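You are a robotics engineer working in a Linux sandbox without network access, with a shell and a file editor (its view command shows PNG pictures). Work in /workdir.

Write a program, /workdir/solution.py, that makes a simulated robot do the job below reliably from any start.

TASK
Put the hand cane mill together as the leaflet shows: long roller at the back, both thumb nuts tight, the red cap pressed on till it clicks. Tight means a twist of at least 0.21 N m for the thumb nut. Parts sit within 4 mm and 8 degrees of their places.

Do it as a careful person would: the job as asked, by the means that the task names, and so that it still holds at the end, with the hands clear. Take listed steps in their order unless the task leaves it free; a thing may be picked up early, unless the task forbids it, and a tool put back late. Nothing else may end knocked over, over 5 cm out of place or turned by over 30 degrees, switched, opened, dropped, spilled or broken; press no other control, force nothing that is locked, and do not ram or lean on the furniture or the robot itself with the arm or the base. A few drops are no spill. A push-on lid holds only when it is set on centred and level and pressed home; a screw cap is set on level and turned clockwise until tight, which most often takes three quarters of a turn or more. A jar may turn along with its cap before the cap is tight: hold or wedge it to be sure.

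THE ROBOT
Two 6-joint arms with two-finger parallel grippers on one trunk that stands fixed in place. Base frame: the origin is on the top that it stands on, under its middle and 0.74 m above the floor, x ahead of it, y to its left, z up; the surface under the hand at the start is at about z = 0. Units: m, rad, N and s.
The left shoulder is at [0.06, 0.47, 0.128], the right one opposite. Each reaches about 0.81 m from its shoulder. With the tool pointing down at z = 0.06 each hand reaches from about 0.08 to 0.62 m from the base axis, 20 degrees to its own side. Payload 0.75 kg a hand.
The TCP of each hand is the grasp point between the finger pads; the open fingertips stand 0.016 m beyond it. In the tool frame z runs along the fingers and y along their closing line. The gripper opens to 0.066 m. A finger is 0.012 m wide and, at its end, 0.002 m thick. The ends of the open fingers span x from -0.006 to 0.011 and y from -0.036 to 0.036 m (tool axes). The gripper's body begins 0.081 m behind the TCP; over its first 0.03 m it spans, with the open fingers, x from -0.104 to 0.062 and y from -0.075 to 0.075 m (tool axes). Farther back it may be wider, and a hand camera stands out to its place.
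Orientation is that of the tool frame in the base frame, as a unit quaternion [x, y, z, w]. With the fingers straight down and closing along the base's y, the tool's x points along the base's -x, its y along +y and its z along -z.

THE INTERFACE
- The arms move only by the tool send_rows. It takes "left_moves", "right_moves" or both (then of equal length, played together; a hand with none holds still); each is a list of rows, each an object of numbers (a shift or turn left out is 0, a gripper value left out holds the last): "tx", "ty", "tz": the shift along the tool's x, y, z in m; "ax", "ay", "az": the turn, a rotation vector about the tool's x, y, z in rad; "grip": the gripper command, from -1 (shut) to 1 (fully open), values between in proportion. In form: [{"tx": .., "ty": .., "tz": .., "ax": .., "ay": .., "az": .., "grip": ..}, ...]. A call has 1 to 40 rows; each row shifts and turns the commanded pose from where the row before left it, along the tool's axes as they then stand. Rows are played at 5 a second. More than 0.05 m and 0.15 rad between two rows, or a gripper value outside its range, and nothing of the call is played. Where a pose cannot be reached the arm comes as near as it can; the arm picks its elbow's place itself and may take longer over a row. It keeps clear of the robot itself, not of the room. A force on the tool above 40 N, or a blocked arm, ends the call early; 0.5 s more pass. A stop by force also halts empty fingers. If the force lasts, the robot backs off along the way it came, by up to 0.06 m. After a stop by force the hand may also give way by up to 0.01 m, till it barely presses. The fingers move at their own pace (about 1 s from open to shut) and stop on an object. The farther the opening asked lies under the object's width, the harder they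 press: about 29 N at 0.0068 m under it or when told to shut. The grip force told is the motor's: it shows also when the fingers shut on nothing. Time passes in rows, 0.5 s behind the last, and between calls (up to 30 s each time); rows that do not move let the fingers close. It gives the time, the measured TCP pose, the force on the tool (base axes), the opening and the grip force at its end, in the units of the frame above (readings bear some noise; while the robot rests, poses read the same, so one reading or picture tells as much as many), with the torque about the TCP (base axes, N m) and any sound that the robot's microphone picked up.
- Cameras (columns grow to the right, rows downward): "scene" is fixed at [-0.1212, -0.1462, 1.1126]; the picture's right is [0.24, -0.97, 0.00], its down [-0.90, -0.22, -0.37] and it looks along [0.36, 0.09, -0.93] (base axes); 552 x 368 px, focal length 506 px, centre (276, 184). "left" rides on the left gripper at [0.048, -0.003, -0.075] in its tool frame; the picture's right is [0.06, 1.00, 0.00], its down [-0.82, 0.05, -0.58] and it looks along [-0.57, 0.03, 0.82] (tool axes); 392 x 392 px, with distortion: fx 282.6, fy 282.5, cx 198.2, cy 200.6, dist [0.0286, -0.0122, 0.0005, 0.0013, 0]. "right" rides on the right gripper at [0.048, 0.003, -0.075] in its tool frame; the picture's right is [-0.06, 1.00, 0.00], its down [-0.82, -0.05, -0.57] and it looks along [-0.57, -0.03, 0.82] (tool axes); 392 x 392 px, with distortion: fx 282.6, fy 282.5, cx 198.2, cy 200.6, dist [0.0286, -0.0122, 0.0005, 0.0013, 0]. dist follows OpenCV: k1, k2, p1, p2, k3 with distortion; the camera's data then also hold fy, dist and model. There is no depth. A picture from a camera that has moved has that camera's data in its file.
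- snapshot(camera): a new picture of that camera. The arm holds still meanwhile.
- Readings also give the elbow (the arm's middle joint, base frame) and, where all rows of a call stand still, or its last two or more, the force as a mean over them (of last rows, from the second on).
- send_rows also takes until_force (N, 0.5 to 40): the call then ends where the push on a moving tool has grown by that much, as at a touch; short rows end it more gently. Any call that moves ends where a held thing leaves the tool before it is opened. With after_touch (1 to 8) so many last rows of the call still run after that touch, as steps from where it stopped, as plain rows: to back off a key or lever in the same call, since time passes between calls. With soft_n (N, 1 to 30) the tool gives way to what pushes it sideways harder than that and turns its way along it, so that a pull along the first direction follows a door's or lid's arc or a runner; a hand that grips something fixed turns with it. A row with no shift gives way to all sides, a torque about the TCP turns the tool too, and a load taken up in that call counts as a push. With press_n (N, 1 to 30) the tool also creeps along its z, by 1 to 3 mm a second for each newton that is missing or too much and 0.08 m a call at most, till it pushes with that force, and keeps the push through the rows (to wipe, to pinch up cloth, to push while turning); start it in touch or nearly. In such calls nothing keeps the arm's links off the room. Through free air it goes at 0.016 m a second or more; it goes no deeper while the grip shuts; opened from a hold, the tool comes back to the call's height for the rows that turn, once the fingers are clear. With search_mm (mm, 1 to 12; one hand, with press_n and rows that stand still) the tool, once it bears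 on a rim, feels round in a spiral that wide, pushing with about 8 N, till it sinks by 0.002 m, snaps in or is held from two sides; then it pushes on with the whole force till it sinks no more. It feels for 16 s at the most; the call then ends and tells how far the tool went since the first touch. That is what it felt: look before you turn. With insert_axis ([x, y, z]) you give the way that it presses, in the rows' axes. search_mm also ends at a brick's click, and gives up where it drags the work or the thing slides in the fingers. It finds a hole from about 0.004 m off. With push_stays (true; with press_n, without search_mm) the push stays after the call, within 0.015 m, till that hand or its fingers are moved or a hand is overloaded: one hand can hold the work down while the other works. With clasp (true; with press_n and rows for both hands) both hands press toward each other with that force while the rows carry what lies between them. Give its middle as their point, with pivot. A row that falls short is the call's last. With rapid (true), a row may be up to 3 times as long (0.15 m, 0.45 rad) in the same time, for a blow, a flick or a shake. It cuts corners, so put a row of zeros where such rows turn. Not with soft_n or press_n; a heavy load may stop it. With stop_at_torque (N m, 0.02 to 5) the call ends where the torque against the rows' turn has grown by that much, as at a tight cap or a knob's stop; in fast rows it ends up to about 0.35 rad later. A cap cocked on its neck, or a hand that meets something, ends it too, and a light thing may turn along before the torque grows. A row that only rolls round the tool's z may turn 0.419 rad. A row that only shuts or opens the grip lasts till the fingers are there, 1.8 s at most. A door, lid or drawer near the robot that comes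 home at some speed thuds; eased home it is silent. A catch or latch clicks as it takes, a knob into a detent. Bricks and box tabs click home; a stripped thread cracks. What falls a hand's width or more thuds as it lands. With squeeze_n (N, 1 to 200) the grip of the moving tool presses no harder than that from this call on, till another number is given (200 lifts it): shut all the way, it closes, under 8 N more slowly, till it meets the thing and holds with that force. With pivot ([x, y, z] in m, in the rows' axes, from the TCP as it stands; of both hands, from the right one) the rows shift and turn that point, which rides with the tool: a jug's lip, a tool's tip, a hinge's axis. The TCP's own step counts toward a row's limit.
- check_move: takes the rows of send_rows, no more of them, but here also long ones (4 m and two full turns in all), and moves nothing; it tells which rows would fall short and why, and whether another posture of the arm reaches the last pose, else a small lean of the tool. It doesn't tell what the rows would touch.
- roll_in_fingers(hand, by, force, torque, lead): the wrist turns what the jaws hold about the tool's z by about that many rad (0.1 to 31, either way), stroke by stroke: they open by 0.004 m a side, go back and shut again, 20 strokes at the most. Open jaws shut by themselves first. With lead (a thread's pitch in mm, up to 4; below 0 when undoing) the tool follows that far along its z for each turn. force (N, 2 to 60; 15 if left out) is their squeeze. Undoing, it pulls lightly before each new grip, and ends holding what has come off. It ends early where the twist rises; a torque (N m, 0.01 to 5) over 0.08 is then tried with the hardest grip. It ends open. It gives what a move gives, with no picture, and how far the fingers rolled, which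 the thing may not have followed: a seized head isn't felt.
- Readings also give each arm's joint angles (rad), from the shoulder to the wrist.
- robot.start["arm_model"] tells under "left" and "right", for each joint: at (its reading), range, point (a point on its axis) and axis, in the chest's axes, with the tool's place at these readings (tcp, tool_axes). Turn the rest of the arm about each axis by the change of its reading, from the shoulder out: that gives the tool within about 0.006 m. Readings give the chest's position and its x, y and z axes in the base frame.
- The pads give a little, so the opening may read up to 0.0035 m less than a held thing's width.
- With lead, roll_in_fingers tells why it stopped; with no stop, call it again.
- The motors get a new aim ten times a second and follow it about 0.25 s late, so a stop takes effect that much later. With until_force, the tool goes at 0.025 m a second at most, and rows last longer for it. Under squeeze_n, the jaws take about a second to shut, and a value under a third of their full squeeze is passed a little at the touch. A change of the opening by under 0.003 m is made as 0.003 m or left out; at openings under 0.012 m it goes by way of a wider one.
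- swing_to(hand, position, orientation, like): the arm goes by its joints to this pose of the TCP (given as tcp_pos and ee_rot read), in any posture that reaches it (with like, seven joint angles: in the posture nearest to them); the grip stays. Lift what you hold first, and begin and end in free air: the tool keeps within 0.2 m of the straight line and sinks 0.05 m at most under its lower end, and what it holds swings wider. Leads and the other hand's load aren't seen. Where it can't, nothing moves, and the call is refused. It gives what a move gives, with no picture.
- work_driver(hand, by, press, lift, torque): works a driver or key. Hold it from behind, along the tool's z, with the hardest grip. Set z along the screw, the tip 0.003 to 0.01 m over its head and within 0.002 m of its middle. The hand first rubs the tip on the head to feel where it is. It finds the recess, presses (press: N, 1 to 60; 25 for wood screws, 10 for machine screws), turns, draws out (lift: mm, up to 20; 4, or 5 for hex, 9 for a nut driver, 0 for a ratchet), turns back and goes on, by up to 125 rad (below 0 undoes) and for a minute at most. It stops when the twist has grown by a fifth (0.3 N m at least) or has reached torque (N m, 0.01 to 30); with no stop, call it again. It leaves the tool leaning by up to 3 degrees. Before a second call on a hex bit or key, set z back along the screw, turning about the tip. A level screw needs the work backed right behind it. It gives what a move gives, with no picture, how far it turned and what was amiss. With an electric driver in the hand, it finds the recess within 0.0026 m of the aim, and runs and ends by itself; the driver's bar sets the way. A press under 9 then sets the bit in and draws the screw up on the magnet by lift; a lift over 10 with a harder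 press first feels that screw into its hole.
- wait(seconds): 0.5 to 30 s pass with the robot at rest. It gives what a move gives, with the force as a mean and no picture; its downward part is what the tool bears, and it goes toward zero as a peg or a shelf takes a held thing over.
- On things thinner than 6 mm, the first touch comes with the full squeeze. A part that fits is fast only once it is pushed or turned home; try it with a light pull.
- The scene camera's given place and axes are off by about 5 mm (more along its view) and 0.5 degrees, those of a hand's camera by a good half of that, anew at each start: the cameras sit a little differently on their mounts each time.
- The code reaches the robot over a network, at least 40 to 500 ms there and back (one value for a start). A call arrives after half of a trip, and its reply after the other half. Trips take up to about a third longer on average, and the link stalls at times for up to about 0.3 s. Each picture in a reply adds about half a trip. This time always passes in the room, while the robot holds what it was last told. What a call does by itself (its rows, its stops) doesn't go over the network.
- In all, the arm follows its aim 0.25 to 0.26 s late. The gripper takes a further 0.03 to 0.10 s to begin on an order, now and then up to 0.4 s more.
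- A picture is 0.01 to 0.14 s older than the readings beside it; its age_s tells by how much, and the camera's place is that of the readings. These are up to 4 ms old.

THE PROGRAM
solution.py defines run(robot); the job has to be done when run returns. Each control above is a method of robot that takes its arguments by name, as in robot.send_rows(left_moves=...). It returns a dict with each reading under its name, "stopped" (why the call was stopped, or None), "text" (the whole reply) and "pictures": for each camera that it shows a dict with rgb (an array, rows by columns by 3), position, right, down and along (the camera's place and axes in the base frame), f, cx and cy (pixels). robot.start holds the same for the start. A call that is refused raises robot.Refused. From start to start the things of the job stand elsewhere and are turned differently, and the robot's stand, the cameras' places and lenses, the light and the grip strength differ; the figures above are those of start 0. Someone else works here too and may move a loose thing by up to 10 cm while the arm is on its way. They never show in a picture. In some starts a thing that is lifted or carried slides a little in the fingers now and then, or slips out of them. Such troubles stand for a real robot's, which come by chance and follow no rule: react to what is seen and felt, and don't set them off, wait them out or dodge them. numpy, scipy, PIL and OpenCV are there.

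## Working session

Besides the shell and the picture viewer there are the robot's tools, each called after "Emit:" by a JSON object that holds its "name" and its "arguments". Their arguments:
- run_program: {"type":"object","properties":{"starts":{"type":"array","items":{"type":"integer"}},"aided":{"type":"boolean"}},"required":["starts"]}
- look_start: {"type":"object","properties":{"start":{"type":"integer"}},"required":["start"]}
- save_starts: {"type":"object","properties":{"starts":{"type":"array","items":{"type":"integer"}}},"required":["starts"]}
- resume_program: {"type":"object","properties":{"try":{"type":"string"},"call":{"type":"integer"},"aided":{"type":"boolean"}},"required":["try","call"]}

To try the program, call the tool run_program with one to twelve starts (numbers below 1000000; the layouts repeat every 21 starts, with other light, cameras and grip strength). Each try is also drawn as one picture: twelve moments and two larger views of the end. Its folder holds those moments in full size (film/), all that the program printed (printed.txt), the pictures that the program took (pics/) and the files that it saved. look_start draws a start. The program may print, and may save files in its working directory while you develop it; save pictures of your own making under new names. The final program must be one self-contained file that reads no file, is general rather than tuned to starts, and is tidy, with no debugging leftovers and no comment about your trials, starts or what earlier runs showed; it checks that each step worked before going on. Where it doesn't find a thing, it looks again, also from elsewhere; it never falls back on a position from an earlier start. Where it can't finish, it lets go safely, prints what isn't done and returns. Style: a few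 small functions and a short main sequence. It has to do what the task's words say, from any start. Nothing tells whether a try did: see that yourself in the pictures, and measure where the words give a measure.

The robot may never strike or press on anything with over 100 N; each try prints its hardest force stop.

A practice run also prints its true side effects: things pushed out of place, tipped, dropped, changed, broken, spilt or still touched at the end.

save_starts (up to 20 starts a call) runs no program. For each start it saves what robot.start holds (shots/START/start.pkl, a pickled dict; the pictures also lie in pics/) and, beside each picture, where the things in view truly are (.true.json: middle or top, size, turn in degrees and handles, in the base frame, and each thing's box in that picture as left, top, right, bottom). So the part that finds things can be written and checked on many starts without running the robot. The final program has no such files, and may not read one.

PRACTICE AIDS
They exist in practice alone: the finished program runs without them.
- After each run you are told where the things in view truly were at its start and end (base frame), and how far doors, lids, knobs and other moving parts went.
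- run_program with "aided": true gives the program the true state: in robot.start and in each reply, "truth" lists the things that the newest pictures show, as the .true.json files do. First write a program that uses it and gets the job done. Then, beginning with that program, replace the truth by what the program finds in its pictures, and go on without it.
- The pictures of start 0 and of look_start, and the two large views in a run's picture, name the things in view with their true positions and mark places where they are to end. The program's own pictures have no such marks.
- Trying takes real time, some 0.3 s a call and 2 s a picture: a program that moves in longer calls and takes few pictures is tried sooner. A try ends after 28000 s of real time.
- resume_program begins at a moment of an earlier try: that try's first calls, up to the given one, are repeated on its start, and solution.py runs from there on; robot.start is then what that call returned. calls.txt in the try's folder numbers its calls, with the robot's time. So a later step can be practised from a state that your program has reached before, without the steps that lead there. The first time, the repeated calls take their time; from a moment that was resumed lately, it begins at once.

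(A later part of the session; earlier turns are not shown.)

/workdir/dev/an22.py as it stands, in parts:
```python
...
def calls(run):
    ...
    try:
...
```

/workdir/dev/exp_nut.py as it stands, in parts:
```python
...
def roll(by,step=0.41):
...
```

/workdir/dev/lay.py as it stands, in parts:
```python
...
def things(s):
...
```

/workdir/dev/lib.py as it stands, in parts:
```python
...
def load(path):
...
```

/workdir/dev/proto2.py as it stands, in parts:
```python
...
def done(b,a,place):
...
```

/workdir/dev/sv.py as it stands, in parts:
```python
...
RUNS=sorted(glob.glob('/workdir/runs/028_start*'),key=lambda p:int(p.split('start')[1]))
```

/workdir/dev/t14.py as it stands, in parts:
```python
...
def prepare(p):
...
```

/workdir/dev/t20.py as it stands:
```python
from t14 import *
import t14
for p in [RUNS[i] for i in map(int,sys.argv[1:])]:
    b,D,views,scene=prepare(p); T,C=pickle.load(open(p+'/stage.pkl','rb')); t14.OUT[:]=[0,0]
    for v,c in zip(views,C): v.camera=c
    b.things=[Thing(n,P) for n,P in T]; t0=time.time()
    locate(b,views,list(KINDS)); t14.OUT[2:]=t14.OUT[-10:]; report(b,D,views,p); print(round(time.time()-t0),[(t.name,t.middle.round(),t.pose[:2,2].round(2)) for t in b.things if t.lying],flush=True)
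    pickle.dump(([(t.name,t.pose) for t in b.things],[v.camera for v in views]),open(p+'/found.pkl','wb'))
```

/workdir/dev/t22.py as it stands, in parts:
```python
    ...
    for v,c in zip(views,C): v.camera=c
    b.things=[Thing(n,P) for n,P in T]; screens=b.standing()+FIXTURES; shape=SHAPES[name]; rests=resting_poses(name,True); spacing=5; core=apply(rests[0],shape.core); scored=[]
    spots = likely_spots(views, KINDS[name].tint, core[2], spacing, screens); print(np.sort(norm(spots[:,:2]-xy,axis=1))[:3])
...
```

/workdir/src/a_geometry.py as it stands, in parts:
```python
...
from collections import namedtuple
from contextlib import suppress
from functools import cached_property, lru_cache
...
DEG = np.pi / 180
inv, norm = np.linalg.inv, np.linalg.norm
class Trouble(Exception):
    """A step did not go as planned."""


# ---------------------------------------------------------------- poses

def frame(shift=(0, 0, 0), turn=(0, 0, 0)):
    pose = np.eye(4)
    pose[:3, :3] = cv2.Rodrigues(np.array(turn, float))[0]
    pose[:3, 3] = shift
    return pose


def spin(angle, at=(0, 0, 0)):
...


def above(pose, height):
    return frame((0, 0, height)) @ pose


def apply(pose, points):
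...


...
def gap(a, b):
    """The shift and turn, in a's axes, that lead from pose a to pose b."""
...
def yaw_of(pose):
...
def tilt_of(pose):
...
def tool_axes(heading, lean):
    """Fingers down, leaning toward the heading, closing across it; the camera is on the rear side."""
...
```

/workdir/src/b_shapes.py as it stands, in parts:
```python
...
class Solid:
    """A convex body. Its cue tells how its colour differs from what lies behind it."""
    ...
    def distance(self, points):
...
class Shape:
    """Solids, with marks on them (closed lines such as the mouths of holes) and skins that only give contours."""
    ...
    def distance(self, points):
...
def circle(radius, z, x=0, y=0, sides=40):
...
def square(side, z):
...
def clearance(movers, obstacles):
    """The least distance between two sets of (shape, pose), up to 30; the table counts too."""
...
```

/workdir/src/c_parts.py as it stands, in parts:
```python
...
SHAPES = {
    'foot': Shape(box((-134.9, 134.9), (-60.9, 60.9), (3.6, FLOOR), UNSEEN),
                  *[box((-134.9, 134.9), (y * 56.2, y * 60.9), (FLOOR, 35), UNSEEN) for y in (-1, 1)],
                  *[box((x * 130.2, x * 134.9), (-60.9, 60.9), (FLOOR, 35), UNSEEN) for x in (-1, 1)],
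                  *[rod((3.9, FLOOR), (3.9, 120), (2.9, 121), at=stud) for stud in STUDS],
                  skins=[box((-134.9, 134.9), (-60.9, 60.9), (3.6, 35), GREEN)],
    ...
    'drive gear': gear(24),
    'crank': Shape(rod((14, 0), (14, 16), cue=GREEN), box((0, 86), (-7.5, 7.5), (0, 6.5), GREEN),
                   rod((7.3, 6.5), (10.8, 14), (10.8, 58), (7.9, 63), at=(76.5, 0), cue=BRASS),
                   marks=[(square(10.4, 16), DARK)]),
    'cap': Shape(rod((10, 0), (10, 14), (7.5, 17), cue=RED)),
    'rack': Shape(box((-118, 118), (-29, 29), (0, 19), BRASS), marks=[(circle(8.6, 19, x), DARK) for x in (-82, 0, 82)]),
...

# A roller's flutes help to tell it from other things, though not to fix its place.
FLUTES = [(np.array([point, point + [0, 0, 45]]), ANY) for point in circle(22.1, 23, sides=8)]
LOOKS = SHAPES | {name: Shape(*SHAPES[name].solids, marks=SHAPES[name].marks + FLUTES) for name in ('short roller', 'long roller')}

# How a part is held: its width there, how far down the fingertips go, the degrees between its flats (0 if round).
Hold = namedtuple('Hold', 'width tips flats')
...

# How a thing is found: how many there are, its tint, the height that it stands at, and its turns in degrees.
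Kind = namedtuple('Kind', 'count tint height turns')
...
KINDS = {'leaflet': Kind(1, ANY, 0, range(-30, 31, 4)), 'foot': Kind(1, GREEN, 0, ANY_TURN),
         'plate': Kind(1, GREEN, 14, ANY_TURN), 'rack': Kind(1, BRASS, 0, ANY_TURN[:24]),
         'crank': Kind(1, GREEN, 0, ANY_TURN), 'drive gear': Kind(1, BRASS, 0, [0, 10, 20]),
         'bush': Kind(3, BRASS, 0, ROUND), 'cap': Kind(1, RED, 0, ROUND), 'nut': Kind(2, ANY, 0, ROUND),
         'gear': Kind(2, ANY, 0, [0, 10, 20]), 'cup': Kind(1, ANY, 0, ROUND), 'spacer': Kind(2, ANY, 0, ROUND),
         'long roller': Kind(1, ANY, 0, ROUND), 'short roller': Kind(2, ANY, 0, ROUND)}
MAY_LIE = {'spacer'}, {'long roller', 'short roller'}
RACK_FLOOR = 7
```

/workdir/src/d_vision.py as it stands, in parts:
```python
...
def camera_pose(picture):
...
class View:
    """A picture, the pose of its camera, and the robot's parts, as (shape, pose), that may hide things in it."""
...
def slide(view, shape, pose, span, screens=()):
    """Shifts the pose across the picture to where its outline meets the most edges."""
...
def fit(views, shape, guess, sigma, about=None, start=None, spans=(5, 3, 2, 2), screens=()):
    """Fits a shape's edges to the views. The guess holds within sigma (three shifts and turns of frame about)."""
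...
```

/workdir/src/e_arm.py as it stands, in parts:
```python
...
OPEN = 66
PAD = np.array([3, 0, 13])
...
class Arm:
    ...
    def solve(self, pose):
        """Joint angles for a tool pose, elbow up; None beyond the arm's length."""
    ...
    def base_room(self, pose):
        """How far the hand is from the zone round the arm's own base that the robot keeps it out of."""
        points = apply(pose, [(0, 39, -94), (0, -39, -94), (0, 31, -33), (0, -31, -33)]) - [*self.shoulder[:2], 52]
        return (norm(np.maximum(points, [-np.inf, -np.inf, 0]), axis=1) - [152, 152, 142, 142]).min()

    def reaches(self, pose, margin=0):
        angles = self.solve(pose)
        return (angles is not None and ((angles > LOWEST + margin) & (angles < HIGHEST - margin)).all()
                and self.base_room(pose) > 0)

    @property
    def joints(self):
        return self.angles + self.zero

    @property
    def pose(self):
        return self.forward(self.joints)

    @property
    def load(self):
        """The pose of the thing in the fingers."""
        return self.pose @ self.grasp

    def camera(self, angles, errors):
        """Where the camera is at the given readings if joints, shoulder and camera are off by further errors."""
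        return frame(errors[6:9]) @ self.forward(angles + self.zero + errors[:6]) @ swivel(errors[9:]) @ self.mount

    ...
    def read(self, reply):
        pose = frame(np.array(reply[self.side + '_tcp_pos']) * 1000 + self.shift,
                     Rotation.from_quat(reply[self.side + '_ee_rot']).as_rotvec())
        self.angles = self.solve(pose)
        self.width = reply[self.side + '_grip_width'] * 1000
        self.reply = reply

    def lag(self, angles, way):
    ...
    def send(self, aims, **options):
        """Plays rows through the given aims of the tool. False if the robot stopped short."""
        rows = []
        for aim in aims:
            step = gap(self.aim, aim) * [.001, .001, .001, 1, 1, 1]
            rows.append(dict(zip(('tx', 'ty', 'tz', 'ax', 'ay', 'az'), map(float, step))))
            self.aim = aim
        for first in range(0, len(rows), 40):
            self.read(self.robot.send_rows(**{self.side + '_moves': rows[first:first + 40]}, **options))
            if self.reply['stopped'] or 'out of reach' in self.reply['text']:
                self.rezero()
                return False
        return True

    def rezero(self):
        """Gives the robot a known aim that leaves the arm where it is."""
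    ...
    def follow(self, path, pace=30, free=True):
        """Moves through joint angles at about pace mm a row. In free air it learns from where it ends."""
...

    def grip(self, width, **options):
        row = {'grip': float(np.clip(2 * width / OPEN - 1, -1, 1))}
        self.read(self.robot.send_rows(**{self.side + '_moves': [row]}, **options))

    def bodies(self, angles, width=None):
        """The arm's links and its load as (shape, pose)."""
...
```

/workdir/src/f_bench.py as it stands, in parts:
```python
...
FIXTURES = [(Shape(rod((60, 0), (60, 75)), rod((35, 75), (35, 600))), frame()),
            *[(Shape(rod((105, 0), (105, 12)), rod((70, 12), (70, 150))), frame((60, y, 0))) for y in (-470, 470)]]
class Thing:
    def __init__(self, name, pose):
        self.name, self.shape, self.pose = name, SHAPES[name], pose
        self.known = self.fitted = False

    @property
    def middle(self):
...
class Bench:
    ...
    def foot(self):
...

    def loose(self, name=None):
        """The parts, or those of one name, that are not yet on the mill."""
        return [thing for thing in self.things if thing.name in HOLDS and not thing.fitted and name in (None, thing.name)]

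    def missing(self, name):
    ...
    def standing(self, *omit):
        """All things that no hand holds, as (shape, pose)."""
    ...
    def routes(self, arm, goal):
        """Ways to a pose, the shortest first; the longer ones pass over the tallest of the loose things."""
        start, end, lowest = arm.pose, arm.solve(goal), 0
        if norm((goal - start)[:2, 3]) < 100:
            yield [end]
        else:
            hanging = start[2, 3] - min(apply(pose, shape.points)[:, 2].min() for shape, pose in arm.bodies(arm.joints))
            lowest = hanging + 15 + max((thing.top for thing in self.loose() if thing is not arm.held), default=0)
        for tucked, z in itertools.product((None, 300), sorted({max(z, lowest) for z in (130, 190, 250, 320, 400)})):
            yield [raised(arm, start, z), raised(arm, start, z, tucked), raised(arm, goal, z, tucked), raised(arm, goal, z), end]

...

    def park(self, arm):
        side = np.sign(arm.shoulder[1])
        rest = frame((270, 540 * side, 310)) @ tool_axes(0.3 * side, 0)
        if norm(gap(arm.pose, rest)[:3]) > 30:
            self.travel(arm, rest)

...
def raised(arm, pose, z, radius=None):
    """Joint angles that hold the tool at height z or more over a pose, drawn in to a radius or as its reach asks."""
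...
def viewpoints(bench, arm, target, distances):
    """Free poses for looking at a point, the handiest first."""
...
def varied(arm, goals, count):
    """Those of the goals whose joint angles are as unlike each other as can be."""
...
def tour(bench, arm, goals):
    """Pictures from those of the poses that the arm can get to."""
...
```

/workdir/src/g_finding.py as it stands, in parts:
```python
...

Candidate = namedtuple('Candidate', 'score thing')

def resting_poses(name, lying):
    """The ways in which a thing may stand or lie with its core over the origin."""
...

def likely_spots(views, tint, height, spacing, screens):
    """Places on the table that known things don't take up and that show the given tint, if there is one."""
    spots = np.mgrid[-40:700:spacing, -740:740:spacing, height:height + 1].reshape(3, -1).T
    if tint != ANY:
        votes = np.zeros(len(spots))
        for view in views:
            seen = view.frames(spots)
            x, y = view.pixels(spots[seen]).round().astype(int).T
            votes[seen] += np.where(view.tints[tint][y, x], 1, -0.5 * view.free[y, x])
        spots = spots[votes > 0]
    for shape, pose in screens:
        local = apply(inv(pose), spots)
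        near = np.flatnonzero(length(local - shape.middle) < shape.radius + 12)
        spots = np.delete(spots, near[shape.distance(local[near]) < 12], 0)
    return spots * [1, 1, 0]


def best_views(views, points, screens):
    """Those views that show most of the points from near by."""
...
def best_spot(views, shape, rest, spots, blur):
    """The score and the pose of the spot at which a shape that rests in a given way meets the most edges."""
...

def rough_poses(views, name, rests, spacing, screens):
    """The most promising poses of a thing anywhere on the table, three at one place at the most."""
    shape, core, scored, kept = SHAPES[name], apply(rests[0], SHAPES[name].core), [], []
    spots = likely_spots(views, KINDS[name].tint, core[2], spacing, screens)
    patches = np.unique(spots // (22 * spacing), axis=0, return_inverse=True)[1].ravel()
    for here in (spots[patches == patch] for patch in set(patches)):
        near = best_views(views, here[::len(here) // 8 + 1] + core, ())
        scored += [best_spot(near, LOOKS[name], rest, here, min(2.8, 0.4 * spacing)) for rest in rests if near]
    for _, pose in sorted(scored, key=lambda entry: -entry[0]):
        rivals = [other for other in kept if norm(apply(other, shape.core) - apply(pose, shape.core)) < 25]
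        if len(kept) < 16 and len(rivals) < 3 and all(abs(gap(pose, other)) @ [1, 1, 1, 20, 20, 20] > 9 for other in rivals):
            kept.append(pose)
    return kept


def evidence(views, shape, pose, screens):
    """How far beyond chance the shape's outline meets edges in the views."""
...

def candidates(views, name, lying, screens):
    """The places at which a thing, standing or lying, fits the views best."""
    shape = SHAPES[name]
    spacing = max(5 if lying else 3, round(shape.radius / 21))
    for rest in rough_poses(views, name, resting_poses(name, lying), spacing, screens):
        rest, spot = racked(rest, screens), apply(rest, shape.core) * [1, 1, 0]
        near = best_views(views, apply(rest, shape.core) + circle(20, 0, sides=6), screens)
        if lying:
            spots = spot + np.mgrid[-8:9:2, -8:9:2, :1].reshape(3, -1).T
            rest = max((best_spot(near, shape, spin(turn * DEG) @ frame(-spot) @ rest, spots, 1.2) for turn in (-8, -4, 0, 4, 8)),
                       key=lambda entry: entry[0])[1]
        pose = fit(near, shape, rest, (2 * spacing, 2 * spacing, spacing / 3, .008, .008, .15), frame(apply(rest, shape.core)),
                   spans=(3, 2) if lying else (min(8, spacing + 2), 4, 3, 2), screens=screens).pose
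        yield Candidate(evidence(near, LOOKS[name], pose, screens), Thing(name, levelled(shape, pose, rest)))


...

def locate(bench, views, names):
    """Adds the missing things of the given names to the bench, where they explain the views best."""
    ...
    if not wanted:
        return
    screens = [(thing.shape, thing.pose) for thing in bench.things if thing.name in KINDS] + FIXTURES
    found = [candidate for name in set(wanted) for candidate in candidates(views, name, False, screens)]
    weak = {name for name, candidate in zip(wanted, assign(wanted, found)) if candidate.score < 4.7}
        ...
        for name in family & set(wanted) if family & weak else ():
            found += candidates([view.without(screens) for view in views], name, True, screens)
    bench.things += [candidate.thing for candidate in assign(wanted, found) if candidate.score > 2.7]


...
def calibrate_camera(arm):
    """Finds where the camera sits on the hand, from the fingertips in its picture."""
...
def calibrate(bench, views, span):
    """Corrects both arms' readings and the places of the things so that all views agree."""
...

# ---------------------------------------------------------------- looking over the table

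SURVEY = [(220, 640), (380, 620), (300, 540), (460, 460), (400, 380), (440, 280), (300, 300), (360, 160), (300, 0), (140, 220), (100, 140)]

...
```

```bash
cd /workdir && python3 - <<'E'
p='src/g_finding.py'; s=open(p).read()
s=s.replace("yield Candidate(evidence(near, LOOKS[name], pose, screens)","yield Candidate(evidence(near, shape, pose, screens)")
s=s.replace('''            rest = max((best_spot(near, shape, spin(turn * DEG) @ frame(-spot) @ rest, spots, 1.2) for turn in (-8, -4, 0, 4, 8)),
                       key=lambda entry: entry[0])[1]''','''            rest = max((best_spot(near, shape, spin((end + turn) * DEG) @ frame(-spot) @ rest, spots, 1.2)
                        for end in (0, 180) for turn in (-8, -4, 0, 4, 8)), key=lambda entry: entry[0])[1]''')
open(p,'w').write(s)
E
cd dev; sed -i 's/spacing=5; core/spacing=5; views=[v.without(screens) for v in views]; core/; s/best_spot(near, shape/best_spot(near, LOOKS[name]/' t22.py; cat >> t22.py <<'E'
    for c in candidates(views,name,True,screens): print(f'{c.score:.1f}',c.thing.middle[:2].round(),end=' ')
E
OMP_NUM_THREADS=1 python3 t22.py 4,spacer,546,415
```

```text
[1.  4.  5.1]
0:2.0(345,-625)v3  1:2.0(515,440)v5  2:1.9(550,415)v4 *** 3:1.8(545,415)v5 *** 4:1.7(410,0)v5  5:1.7(530,455)v5  6:1.7(545,405)v5 *** 7:1.6(550,405)v4 *** 8:1.6(380,-15)v5  9:1.6(545,420)v5 *** 10:1.6(400,-15)v5  11:1.5(520,170)v5  12:1.5(90,-320)v3  13:1.4(535,475)v5  14:1.4(610,-625)v4  15:1.4(515,455)v5  16:1.4(300,-120)v5  17:1.4(390,-15)v5  18:1.4(545,380)v5  19:1.4(390,-15)v5  20:1.4(395,-15)v5  21:1.4(95,-110)v5  22:1.4(135,-600)v2  23:1.4(300,-115)v5  24:1.3(95,-325)v3  25:1.3(550,415)v4 *** 26:1.3(495,440)v5  27:1.3(410,5)v5  28:1.3(100,-325)v3  29:1.3(390,-15)v5  88:1.0(545,410)v5 *** 133:0.8(555,400)v4 *** 
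3.1 [ 355. -626.] 3.0 [521. 436.] 5.1 [547. 415.] 1.7 [411.   0.] 2.8 [526. 454.] 3.4 [546. 405.] 2.6 [380. -13.] 4.4 [547. 417.] 2.0 [392.  -7.] 2.2 [518. 178.] 2.3 [  89. -319.] 3.1 [530. 475.] 2.1 [ 610. -626.] 2.1 [513. 460.] 2.8 [ 300. -118.] 2.6 [394. -15.] 
```

```bash
cd /workdir/dev; export OMP_NUM_THREADS=1 OPENBLAS_NUM_THREADS=1; (python3 t20.py 4 0 1 2  > /tmp/o1 2>&1 &  python3 t20.py 5 6 7 3 > /tmp/o2 2>&1; wait); cat /tmp/o1 /tmp/o2 | sed -E 's/ (nu|cu)[0-9./]+//g;s/array//g'
```

```text
_start7 20 err [1.8 0.6] [0.8 0.6]  | ge5.3/2.4/5.3 ge4.4/2.4/4.4 sp5.1/3.5/5.1 sp5.1/3.5/5.1 lo7.4/6.6/7.0 sh6.7/5.9/6.7 sh5.9/5.9/5.9
120 [('spacer', ([547., 415.,  11.]), ([-1.  , -0.03])), ('short roller', ([503., 459.,  22.]), ([1.  , 0.03]))]
_start0 20 err [2.7 4.6] [4.5 1.5]  | ge3.9/1.7/4.0 ge4.5/1.7/4.5 sp10.3/3.5/10.3 sp4.6/3.5/4.6 lo7.2/5.5/6.3 sh4.6/4.6/4.6 sh5.9/4.6/5.9
122 [('short roller', ([431., -45.,  22.]), ([ 0.01, -1.  ]))]
_start1 19 err [2.4 0.8] [0.6 0.8]  MISSING gear[ 306. -666.    0.] | ge4.5/2.2/4.5 ge2.6/2.2/2.6 sp9.1/3.8/9.1 sp9.5/3.8/9.5 lo5.5/5.5/5.0 sh6.3/3.5/6.3 sh3.5/3.5/3.5
103 [('long roller', ([440., 249.,  22.]), ([ 1., -0.])), ('short roller', ([231., 212.,  22.]), ([-1.  ,  0.09]))]
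_start3 20 err [ 0.9 -0.2] [1.1 0.7]  | ge4.8/2.3/4.8 ge2.9/2.3/4.4 sp8.5/2.8/8.5 sp5.8/2.8/5.8 lo7.8/7.0/6.6 sh7.0/4.4/7.0 sh4.4/4.4/4.4
109 [('short roller', ([456., 329.,  22.]), ([1.  , 0.08]))]
_start8 20 err [-1.6 -0.1] [0.8 0.6]  | ge6.9/2.4/6.9 ge4.6/2.4/4.6 sp9.0/3.4/9.0 sp8.3/3.4/8.3 lo6.2/6.2/6.8 sh9.5/6.8/9.5 sh6.9/6.8/6.9
118 [('short roller', ([280.,  93.,  22.]), ([-1., -0.]))]
start10 20 err [ 0.8 -1.5] [1.3 0.7]  | ge6.2/2.3/6.2 ge5.9/2.3/5.9 sp10.4/2.8/10.4 sp8.6/2.8/8.6 lo5.4/5.4/4.7 sh6.3/4.7/6.3 sh5.4/4.7/5.4
110 [('long roller', ([493., 435.,  22.]), ([ 0.94, -0.35])), ('short roller', ([613., 446.,  22.]), ([ 1. , -0.1]))]
start13 20 err [ 2.6 -2.7] [0.8 0.7]  | ge3.3/2.0/3.3 ge6.6/2.0/6.6 sp8.1/3.1/8.1 sp7.5/3.1/7.5 lo7.3/6.8/6.7 sh7.5/5.0/7.5 sh5.0/5.0/5.0
95 [('long roller', ([504., 116.,  22.]), ([1.  , 0.03])), ('short roller', ([475., 304.,  22.]), ([0.06, 1.  ]))]
_start5 20 err [ 4.1 -1.2] [1.5 0.7]  | ge5.8/2.3/5.8 ge5.3/2.3/5.3 sp9.3/3.6/9.3 sp7.0/3.6/7.0 lo6.8/6.8/6.5 sh6.0/6.0/6.0 sh7.8/6.0/7.8
106 [('short roller', ([371.,  63.,  22.]), ([-0.25, -0.97]))]
```

```bash
cd /workdir/dev && cat > t23.py <<'E'
from t14 import *
EXTRA=Shape(Solid(np.r_[square(9.9,106),square(9.9,128)]),rod((3.4,128.5),(3.4,137),(1.8,139.3))); END=Shape(Solid(np.r_[square(9.9,93),square(9.9,104)]))
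for p in RUNS:
    b,D,views,scene=prepare(p); T,C=pickle.load(open(p+'/found.pkl','rb'))
    for v,c in zip(views,C): v.camera=c
    b.things=[Thing(n,P) for n,P in T]; o=p[-7:]
    for t in b.things:
        if 'roller' in t.name:
            screens=b.standing(t)+FIXTURES; near=best_views(views,t.middle+circle(20,0,sides=6),screens); flip=t.pose@frame((0,0,91.4),(np.pi,0,0))
            e=lambda S,P:max(evidence(near,S,P@spin(a*DEG),screens) for a in (0,22,45,67))
            o+=f' | {t.name[:2]} {e(EXTRA,t.pose):.1f}'+(f' flip {e(EXTRA,flip):.1f} end {e(END,t.pose):.1f}/{e(END,flip):.1f}' if t.lying else '')
    print(o)
E
OMP_NUM_THREADS=1 python3 t23.py
```

```text
_start0 | lo 2.4 | sh 0.2 flip 0.3 end 0.7/0.2 | sh -0.1
_start1 | lo 2.2 flip -0.6 end 1.3/0.1 | sh 0.2 | sh 0.3 flip -0.8 end -0.3/0.0
_start3 | lo 2.1 | sh 0.4 | sh -0.2 flip -0.4 end 0.8/-0.2
_start5 | lo 1.2 | sh 0.4 flip -0.0 end 1.2/-0.0 | sh 0.9
_start7 | lo 2.1 | sh 0.3 | sh -0.3 flip -0.8 end 0.6/0.1
_start8 | lo 1.5 | sh 0.7 | sh 0.3 flip -0.7 end 0.8/0.5
start10 | lo 2.2 flip -0.4 end 0.3/0.2 | sh -0.1 | sh -0.3 flip -0.3 end 0.4/-0.1
start13 | lo 2.1 flip -0.8 end 0.8/-0.1 | sh -0.1 | sh -0.1 flip -0.0 end -0.2/-0.2
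start17 | lo 2.5 | sh -0.2 | sh 0.7
start18 | lo 2.5 | sh 0.3 | sh 0.4
start19 | lo 1.0 | sh 0.3 flip -0.4 end 0.9/0.1 | sh 0.8
start20 | lo 2.8 | sh 0.5 | sh 0.0
```

```bash
cd /workdir && cp -r src /tmp/src_before_full && python3 - <<'E'
# ---- parts
p='src/c_parts.py'; s=open(p).read()
old=s[s.index("    'crank': Shape("):s.index("    'cap': Shape(")]
new='''    'crank': Shape(rod((14, 0), (14, 16), cue=GREEN), box((-7.5, 7.5), (0, 86), (0, 6.5), GREEN),
                   rod((7.3, 6.5), (10.8, 14), (10.8, 58), (7.9, 63), at=(0, 76.5), cue=BRASS),
                   marks=[(square(10.4, 16), DARK)]),
'''
s=s.replace(old,new)
old=s[s.index("# How a part is held"):s.index("# How a thing is found")]
new='''# How a part is held: its width there, how far down the fingertips go, the hand's headings, and whether on flats.
Hold = namedtuple('Hold', 'width tips headings flats', defaults=(range(0, 360, 15), False))
HOLDS = {'cup': Hold(32, 19), 'bush': Hold(32, 16), 'spacer': Hold(22, 48), 'nut': Hold(32, 6), 'cap': Hold(20, 4),
         'short roller': Hold(10, 90, (0, 180, 90, 270), True), 'long roller': Hold(10, 108, (0, 180, 90, 270), True),
         'plate': Hold(54, 1, (0, 180), True), 'gear': Hold(52, 2.5, range(0, 360, 30)), 'drive gear': Hold(26, 14.5),
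         'crank': Hold(28, 8, (0, 180, 15, 195, -15, 165, 30, 210, -30, 150))}
ROLLERS = 'short roller', 'long roller'

'''
s=s.replace(old,new)
s=s.replace("MAY_LIE = {'spacer'}, {'long roller', 'short roller'}","MAY_LIE = {'spacer'}, {*ROLLERS}")
blk=s[s.index("# A roller's flutes"):s.index("# How a part is held")]
s=s.replace(blk,'')
s+='''
# A roller's flutes help to tell it from other things, though not to fix its place.
FLUTES = [(np.array([point, point + [0, 0, 45]]), ANY) for point in circle(22.1, 23, sides=8)]
LOOKS = SHAPES | {name: Shape(*SHAPES[name].solids, marks=SHAPES[name].marks + FLUTES) for name in ROLLERS}
'''
open(p,'w').write(s)

# ---- arm
p='src/e_arm.py'; s=open(p).read()
s=s.replace("step = gap(self.aim, aim) * [.001, .001, .001, 1, 1, 1]","step = np.round(gap(self.aim, aim) * [.001, .001, .001, 1, 1, 1], 8)")
s=s.replace("""        self.reply = reply
""","""        self.force, self.twist = np.array(reply[self.side + '_contact_force']), -reply[self.side + '_torque'][2]
        self.reply = reply
""")
s=s.replace('''    def grip(self, width''','''    def roll(self, by, step, **options):
        """Turns the wrist alone, clockwise as seen from behind it. False if the robot stopped short."""
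        count = int(abs(by) / step) + 1
        return self.send([self.aim @ spin(by * k / count) for k in range(1, count + 1)], **options)

    def grip(self, width''')
open(p,'w').write(s)

# ---- finding
p='src/g_finding.py'; s=open(p).read()
s=s.replace('''def likely_spots(views, tint, height, spacing, screens):
    """Places on the table that known things don't take up and that show the given tint, if there is one."""
    spots = np.mgrid[-40:700:spacing, -740:740:spacing, height:height + 1].reshape(3, -1).T
''','''def likely_spots(views, tint, height, spacing, screens, area):
    """Places in an area that known things don't take up and that show the given tint, if there is one."""
    spots = np.mgrid[area[0][0]:area[1][0]:spacing, area[0][1]:area[1][1]:spacing, height:height + 1].reshape(3, -1).T
''')
s=s.replace("def rough_poses(views, name, rests, spacing, screens):","def rough_poses(views, name, rests, spacing, screens, area):")
s=s.replace("poses of a thing anywhere on the table, three","poses of a thing in an area, three")
s=s.replace("core[2], spacing, screens)\n    patches","core[2], spacing, screens, area)\n    patches")
s=s.replace("def candidates(views, name, lying, screens):","def candidates(views, name, lying, screens, area):")
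s=s.replace("resting_poses(name, lying), spacing, screens):","resting_poses(name, lying), spacing, screens, area):")
s=s.replace("def locate(bench, views, names):","def locate(bench, views, names, area=TABLE):")
s=s.replace("name, False, screens)]","name, False, screens, area)]").replace("name, True, screens)","name, True, screens, area)")
s=s.replace("Candidate = namedtuple(","TABLE = (-40, -740), (700, 740)\nCandidate = namedtuple(")
s=s[:s.index("\n\n# ---------------------------------------------------------------- looking over the table")]
open(p,'w').write(s)
E
cat > src/h_explore.py <<'E'


# ---------------------------------------------------------------- looking over the table

SURVEY = np.array([(220, 640, 0), (380, 620, 0), (300, 540, 0), (460, 460, 0), (400, 380, 0), (440, 280, 0), (300, 300, 0),
                   (360, 160, 0), (300, 0, 0), (140, 220, 0), (100, 140, 0)])
OFFSETS = (0, 0, 0), (70, 40, 0), (-60, -50, 0)
SQUARE_END = Shape(Solid(np.r_[square(9.9, 93), square(9.9, 104)]))
LONG_END = Shape(Solid(np.r_[square(9.9, 106), square(9.9, 128)]), rod((3.4, 128.5), (3.4, 137), (1.8, 139.3)))


@contextmanager
def keeping_high(bench):
    """Keeps the hands above anything that may stand on the table."""
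    for arm in bench.arms:
        bench.lift(arm, 165)
    slab = Thing('unexplored', frame())
    bench.things.append(slab)
    try:
        yield
    finally:
        bench.things.remove(slab)


def overview(bench):
    for arm in bench.arms:
        bench.park(arm)
    picture = bench.robot.snapshot(camera='scene')['pictures']['scene']
    return View(picture, camera_pose(picture), [body for arm in bench.arms for body in arm.bodies(arm.joints)])


def look_at(bench, arm, targets):
    return tour(bench, arm, [goal for target in targets for goal in itertools.islice(viewpoints(bench, arm, target, (330, 380)), 1)])


def survey(bench, arm, offset):
    return look_at(bench, arm, (SURVEY + offset) * [1, np.sign(arm.shoulder[1]), 1])


def look_round(bench, arm, target, distances, count):
    return tour(bench, arm, varied(arm, viewpoints(bench, arm, target, distances), count))


def complete(bench, views, offsets):
    """Goes over the table again, from other places each time, till nothing is missing."""
    for offset in offsets:
        if any(map(bench.missing, KINDS)):
            views += [view for arm in bench.arms for view in survey(bench, arm, offset)]
            locate(bench, views, KINDS)


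def tell_rollers(bench):
    """Looks closely at the rollers to tell which is the long one, and which way round those that lie are."""
    rollers, lengths = [thing for thing in bench.loose() if thing.name in ROLLERS], []
    for roller in rollers:
        ends = [np.eye(4), frame((0, 0, 2 * roller.shape.core[2]), (np.pi, 0, 0))][:1 + roller.lying]
        screens, scores = bench.standing(roller), np.zeros((len(ends), 2))
        for view in look_round(bench, bench.nearest(roller.middle), roller.middle + 20 * roller.pose[:3, 2], (190, 240, 290), 3):
            for row, end in zip(scores, ends):
                pose = refit(view, SHAPES['short roller'], roller.pose @ end, 8, (3, 3, 1, .01, .01, .03), screens).pose
                row += [max(evidence([view], shape, turned, screens) for turned in turns(pose, 22.5, 90))
                        for shape in (SQUARE_END, LONG_END)]
        best = (scores[:, 0] + scores[:, 1].clip(0)).argmax()
        log('ROLLER', roller.name, roller.middle, scores.ravel())
        roller.pose = roller.pose @ ends[best]
        lengths.append(scores[best, 1])
    for k, roller in enumerate(rollers):
        roller.name = ROLLERS[k == np.argmax(lengths)]


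def explore(bench):
    """Calibrates the arms and their cameras, and finds everything on the table."""
    for arm in bench.arms:
        calibrate_camera(arm)
        arm.rezero()
    with keeping_high(bench):
        for _ in range(3):
            locate(bench, [overview(bench)], ('leaflet', 'foot'))
            if not bench.missing('leaflet') + bench.missing('foot'):
                break
        else:
            raise Trouble('the foot or the leaflet does not show')
        bench.things += [Thing('wall', thing.pose @ frame((225, 0, 0))) for thing in bench.things if thing.name == 'leaflet']
        views = [view for arm in bench.arms for view in
                 look_round(bench, arm, bench.foot.middle, (260, 310, 360, 420), 6) + survey(bench, arm, OFFSETS[0])]
        calibrate(bench, views, 40)
        locate(bench, views, [name for name, kind in KINDS.items() if kind.tint != ANY])
        calibrate(bench, views, 14)
        locate(bench, views, KINDS)
        complete(bench, views, OFFSETS[1:])
    tell_rollers(bench)


def look_again(bench, thing):
    """Finds a thing that isn't where it was: first near that place, then anywhere."""
    spot = thing.middle * [1, 1, 0]
    bench.things.remove(thing)
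    with keeping_high(bench):
        views = look_at(bench, bench.nearest(spot), [spot, *spot + circle(75, 0, sides=4)])
        locate(bench, views, [thing.name], (spot - 150, spot + 150))
        complete(bench, views, OFFSETS[:2])
E
cat > src/i_plan.py <<'E'


# ---------------------------------------------------------------- choosing an arm and a grip

# grip: the tool's pose on the thing as it rests; grasp: the thing's pose in the tool once it is lifted.
Plan = namedtuple('Plan', 'cost arm grip grasp seat', defaults=(None,) * 4)
LEANS = np.radians([0, 12, 24, 36, 45, -12, -24, -36])
HINGE = PAD - [0, 0, 3]


def tipped(thing, angle):
    """The pose of a thing that lies, when its top end has been raised till it leans by the angle."""
    pose = spin(np.arctan2(thing.pose[1, 2], thing.pose[0, 2]), thing.pose[:3, 3]) @ frame(turn=(0, angle, 0))
    return above(pose, -apply(pose, thing.shape.points)[:, 2].min())


def hinged(thing, grasp, angle):
    """The tool's pose on a roller that swings up from the table between the fingers, to end in the given grasp."""
    tool, point = tipped(thing, 0) @ inv(grasp), apply(inv(grasp), HINGE)
    return frame(apply(tipped(thing, angle), point) - apply(tool, HINGE)) @ tool


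def grips(thing):
    """The ways to take a thing, each as the tool poses that it passes in doing so, and the grasp that results."""
    hold, coaxial = HOLDS[thing.name], thing.name == 'nut'
    if thing.lying and thing.name not in ROLLERS:
        level = tipped(thing, np.pi / 2)
        for lean, heading, end in itertools.product(np.radians([20, 35, 45, 55, -20, -35, -45]), (0, np.pi), (-16, 16)):
            tool = spin(yaw_of(tipped(thing, 0)), thing.middle + end * level[:3, 2]) @ tool_axes(heading, lean) @ frame(-HINGE)
            yield [tool, above(tool, 50)], inv(tool) @ thing.pose
        return
    for lean, heading in itertools.product(LEANS[:1] if coaxial else LEANS, hold.headings[:2] if thing.lying else hold.headings):
        height = hold.tips + 3.1 * np.cos(lean) + 5 * np.sin(abs(lean))
        grasp = inv(frame((0, 0, height)) @ tool_axes(heading * DEG, lean) @ frame(-PAD * [not coaxial, 1, 1]))
        tools = [hinged(thing, grasp, angle * DEG) for angle in (90, 60, 0)] if thing.lying else [thing.pose @ inv(grasp)]
        yield [*tools, above(tools[-1], 50)], grasp


def effort(arm, poses, width, obstacles):
    """How awkward it is to work at the first of some tool poses and pass the others; infinite if that can't be done."""
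    if not all(arm.reaches(pose, 0.08) for pose in poses):
        return np.inf
    angles = [arm.solve(pose) for pose in poses]
    room = min(clearance(arm.bodies(joints, width)[:3], obstacles) for joints in angles)
    if room < 1.5:
        return np.inf
    return ((np.pi - tilt_of(poses[0])) / (15 * DEG) + 8 * max(0, 1.0 - min(joints[2] for joints in angles))
            + 0.4 * abs(angles[0][5]) + 30 / (room + 3) + 0.4 * max(0, 18 - arm.base_room(poses[0])))


def opening(thing, margin):
    return min(OPEN, HOLDS[thing.name].width + margin)


def plan_move(bench, thing, seats, rise, *omit):
    """The least awkward way to take a thing and bring it to one of the seats."""
    best, obstacles = Plan(np.inf), bench.standing(thing, *omit) + FIXTURES
    for arm in bench.arms:
        known = {}
        for tools, grasp in grips(thing):
            taking = effort(arm, tools, opening(thing, 14), obstacles)
            for seat in seats(thing) if taking < best.cost else ():
                pose = seat @ inv(grasp)
                key = tuple(np.round(pose[:3] * [20, 20, 20, .3]).ravel())
                if key not in known:
                    known[key] = effort(arm, [pose, above(pose, rise)], opening(thing, 8), obstacles)
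                plan = Plan(taking + 1.5 * known[key], arm, inv(thing.pose) @ tools[0], grasp, seat)
                best = min(best, plan, key=lambda plan: plan.cost)
    return best


def upright(thing, at):
    """Poses at which a thing stands at a point, at any turn; a spacer that lies may stand on either end."""
    poses = turns(spin(yaw_of(tipped(thing, 0) if thing.lying else thing.pose), at), 15)
    if thing.lying and thing.name == 'spacer':
        poses += [pose @ frame((0, 0, thing.shape.height), (np.pi, 0, 0)) for pose in poses]
    return poses


def free_spots(bench, thing):
    """Free places on the table, well apart, those that both arms reach best first."""
    spots, chosen = np.mgrid[60:480:20, -400:401:20, :1].reshape(3, -1).T, []
    room = np.min([shape.distance(apply(inv(pose), spots + [0, 0, z])) for z in (5, 20)
                   for shape, pose in bench.standing(thing) + FIXTURES], 0) - norm(thing.shape.points[:, :2], axis=1).max()
    reach = np.max([norm(spots[:, :2] - arm.shoulder[:2], axis=1) for arm in bench.arms], 0)
    order = np.argsort(np.maximum(reach, 500) - 1.5 * np.minimum(room, 60))
    for spot in spots[order[room[order] > 20]]:
        if all(norm(spot - other) > 50 for other in chosen):
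            chosen.append(spot)
    return chosen
E
python3 - <<'E'
p='/workdir/src/a_geometry.py'; s=open(p).read()
s=s.replace("from contextlib import suppress","from contextlib import contextmanager, suppress")
s=s.replace('''def above(pose''','''def turns(pose, step, end=360):
    return [pose @ spin(angle * DEG) for angle in np.arange(0, end, step)]


def above(pose''')
s=s.replace('''    """A step did not go as planned."""
''','''    """A step did not go as planned."""


class Lost(Trouble):
    """A thing is not where it was."""

    def __init__(self, thing):
        super().__init__('the %s is not where it was' % thing.name)
        self.thing = thing
''')
open(p,'w').write(s)
p='/workdir/src/d_vision.py'; s=open(p).read()
s+='''

def refit(view, shape, guess, span, sigma, screens):
    """Fits a shape to one view, in which it may be up to span pixels from the guess."""
    return fit([view], shape, guess, sigma, start=slide(view, shape, guess, span, screens), screens=screens)
'''
open(p,'w').write(s)
p='/workdir/src/f_bench.py'; s=open(p).read()
s=s.replace('''        self.name, self.shape, self.pose = name, SHAPES[name], pose
        self.known = self.fitted = False
''','''        self.name, self.pose = name, pose
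        self.known = self.fitted = False

    @property
    def shape(self):
        return SHAPES[self.name]
''')
s=s.replace('''    def loose(self''','''    def nearest(self, point):
        return min(self.arms, key=lambda arm: norm(arm.shoulder - point))

    def loose(self''')
s=s.replace('''            hanging = start[2, 3] - min(apply(pose, shape.points)[:, 2].min() for shape, pose in arm.bodies(arm.joints))
            lowest = hanging + 15''','''            lowest = start[2, 3] - arm.lowest + 15''')
s=s.replace('''    def park(self, arm):''','''    def lift(self, arm, z):
        """Raises a hand till it and its load are above a height."""
        if arm.lowest < z - 5:
            arm.follow([raised(arm, arm.pose, arm.pose[2, 3] + rise) for rise in np.linspace(0, z - arm.lowest, 6)[1:]], 15, False)

    def park(self, arm):''')
open(p,'w').write(s)
p='/workdir/src/e_arm.py'; s=open(p).read()
s=s.replace('''    def camera(self''','''    @property
    def lowest(self):
        return min(apply(pose, shape.points)[:, 2].min() for shape, pose in self.bodies(self.joints))

    def camera(self''')
open(p,'w').write(s)
E
grep -n "heard\|sound" -r dev/*.py | head; python3 - <<'E'
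import pickle,glob
f=open(glob.glob('/workdir/runs/026*')[0]+'/calls.pkl','rb'); n=0
while True:
    try: name,k,r=pickle.load(f)
    except EOFError: break
    if n==0: print([x for x in r])
    n+=1
    if name=='send_rows' and n>20: print(r['right_torque'],r.get('heard'),end=' ')
E
```

```text
['stopped', 'text', 'time_s', 'left_tcp_pos', 'left_ee_rot', 'left_contact_force', 'left_mean force', 'left_torque', 'left_grip_width', 'left_grip_force', 'left_joint angles', 'left_elbow', 'right_tcp_pos', 'right_ee_rot', 'right_contact_force', 'right_mean force', 'right_torque', 'right_grip_width', 'right_grip_force', 'right_joint angles', 'right_elbow', "right joints allow a turn about the tool's z of", 'chest position', 'chest axes', 'stops so far', 'truth']
[-0.17, 0.0, 0.04] None [-0.28, 0.11, 0.02] None [-0.18, -0.02, -0.01] None [-0.18, 0.06, 0.03] None [-0.16, 0.01, 0.0] None [-0.25, 0.06, 0.01] None [-0.02, 0.06, 0.01] None [-0.16, 0.0, 0.04] None [-0.02, -0.08, -0.03] None [-0.22, 0.07, 0.04] None [0.08, 0.05, 0.03] None [-0.19, 0.03, 0.03] None [-0.16, 0.08, 0.0] None [0.01, 0.0, -0.04] None [-0.29, -0.07, 0.01] None [-0.24, -0.06, 0.03] None [-0.21, 0.0, 0.02] None [-0.14, 0.07, 0.02] None [0.02, -0.11, 0.03] None [0.03, -0.19, 0.01] None [-0.26, 0.05, 0.04] None [-0.27, -0.1, 0.03] None [-0.36, -0.11, 0.07] None [-0.41, -0.03, 0.05] None [-0.44, 0.07, 0.05] None [-0.03, 0.13, 0.05] None [-0.07, 0.16, 0.03] None [0.03, -0.09, -0.01] None [-0.34, -0.02, 0.04] None [-0.25, -0.06, 0.04] None [-0.22, -0.01, 0.07] None [-0.2, -0.02, 0.07] None [-0.04, -0.16, 0.0] None [-0.01, -0.26, 0.03] None [-0.09, -0.16, 0.27] None [-0.02, -0.06, 0.3] None [-0.05, -0.02, 0.4] None [-0.02, -0.01, 0.44] None [0.0, -0.02, 0.46] None [0.03, -0.1, 0.51] None [-0.02, -0.05, -0.01] None [0.1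, -0.09, 0.0] None 
```

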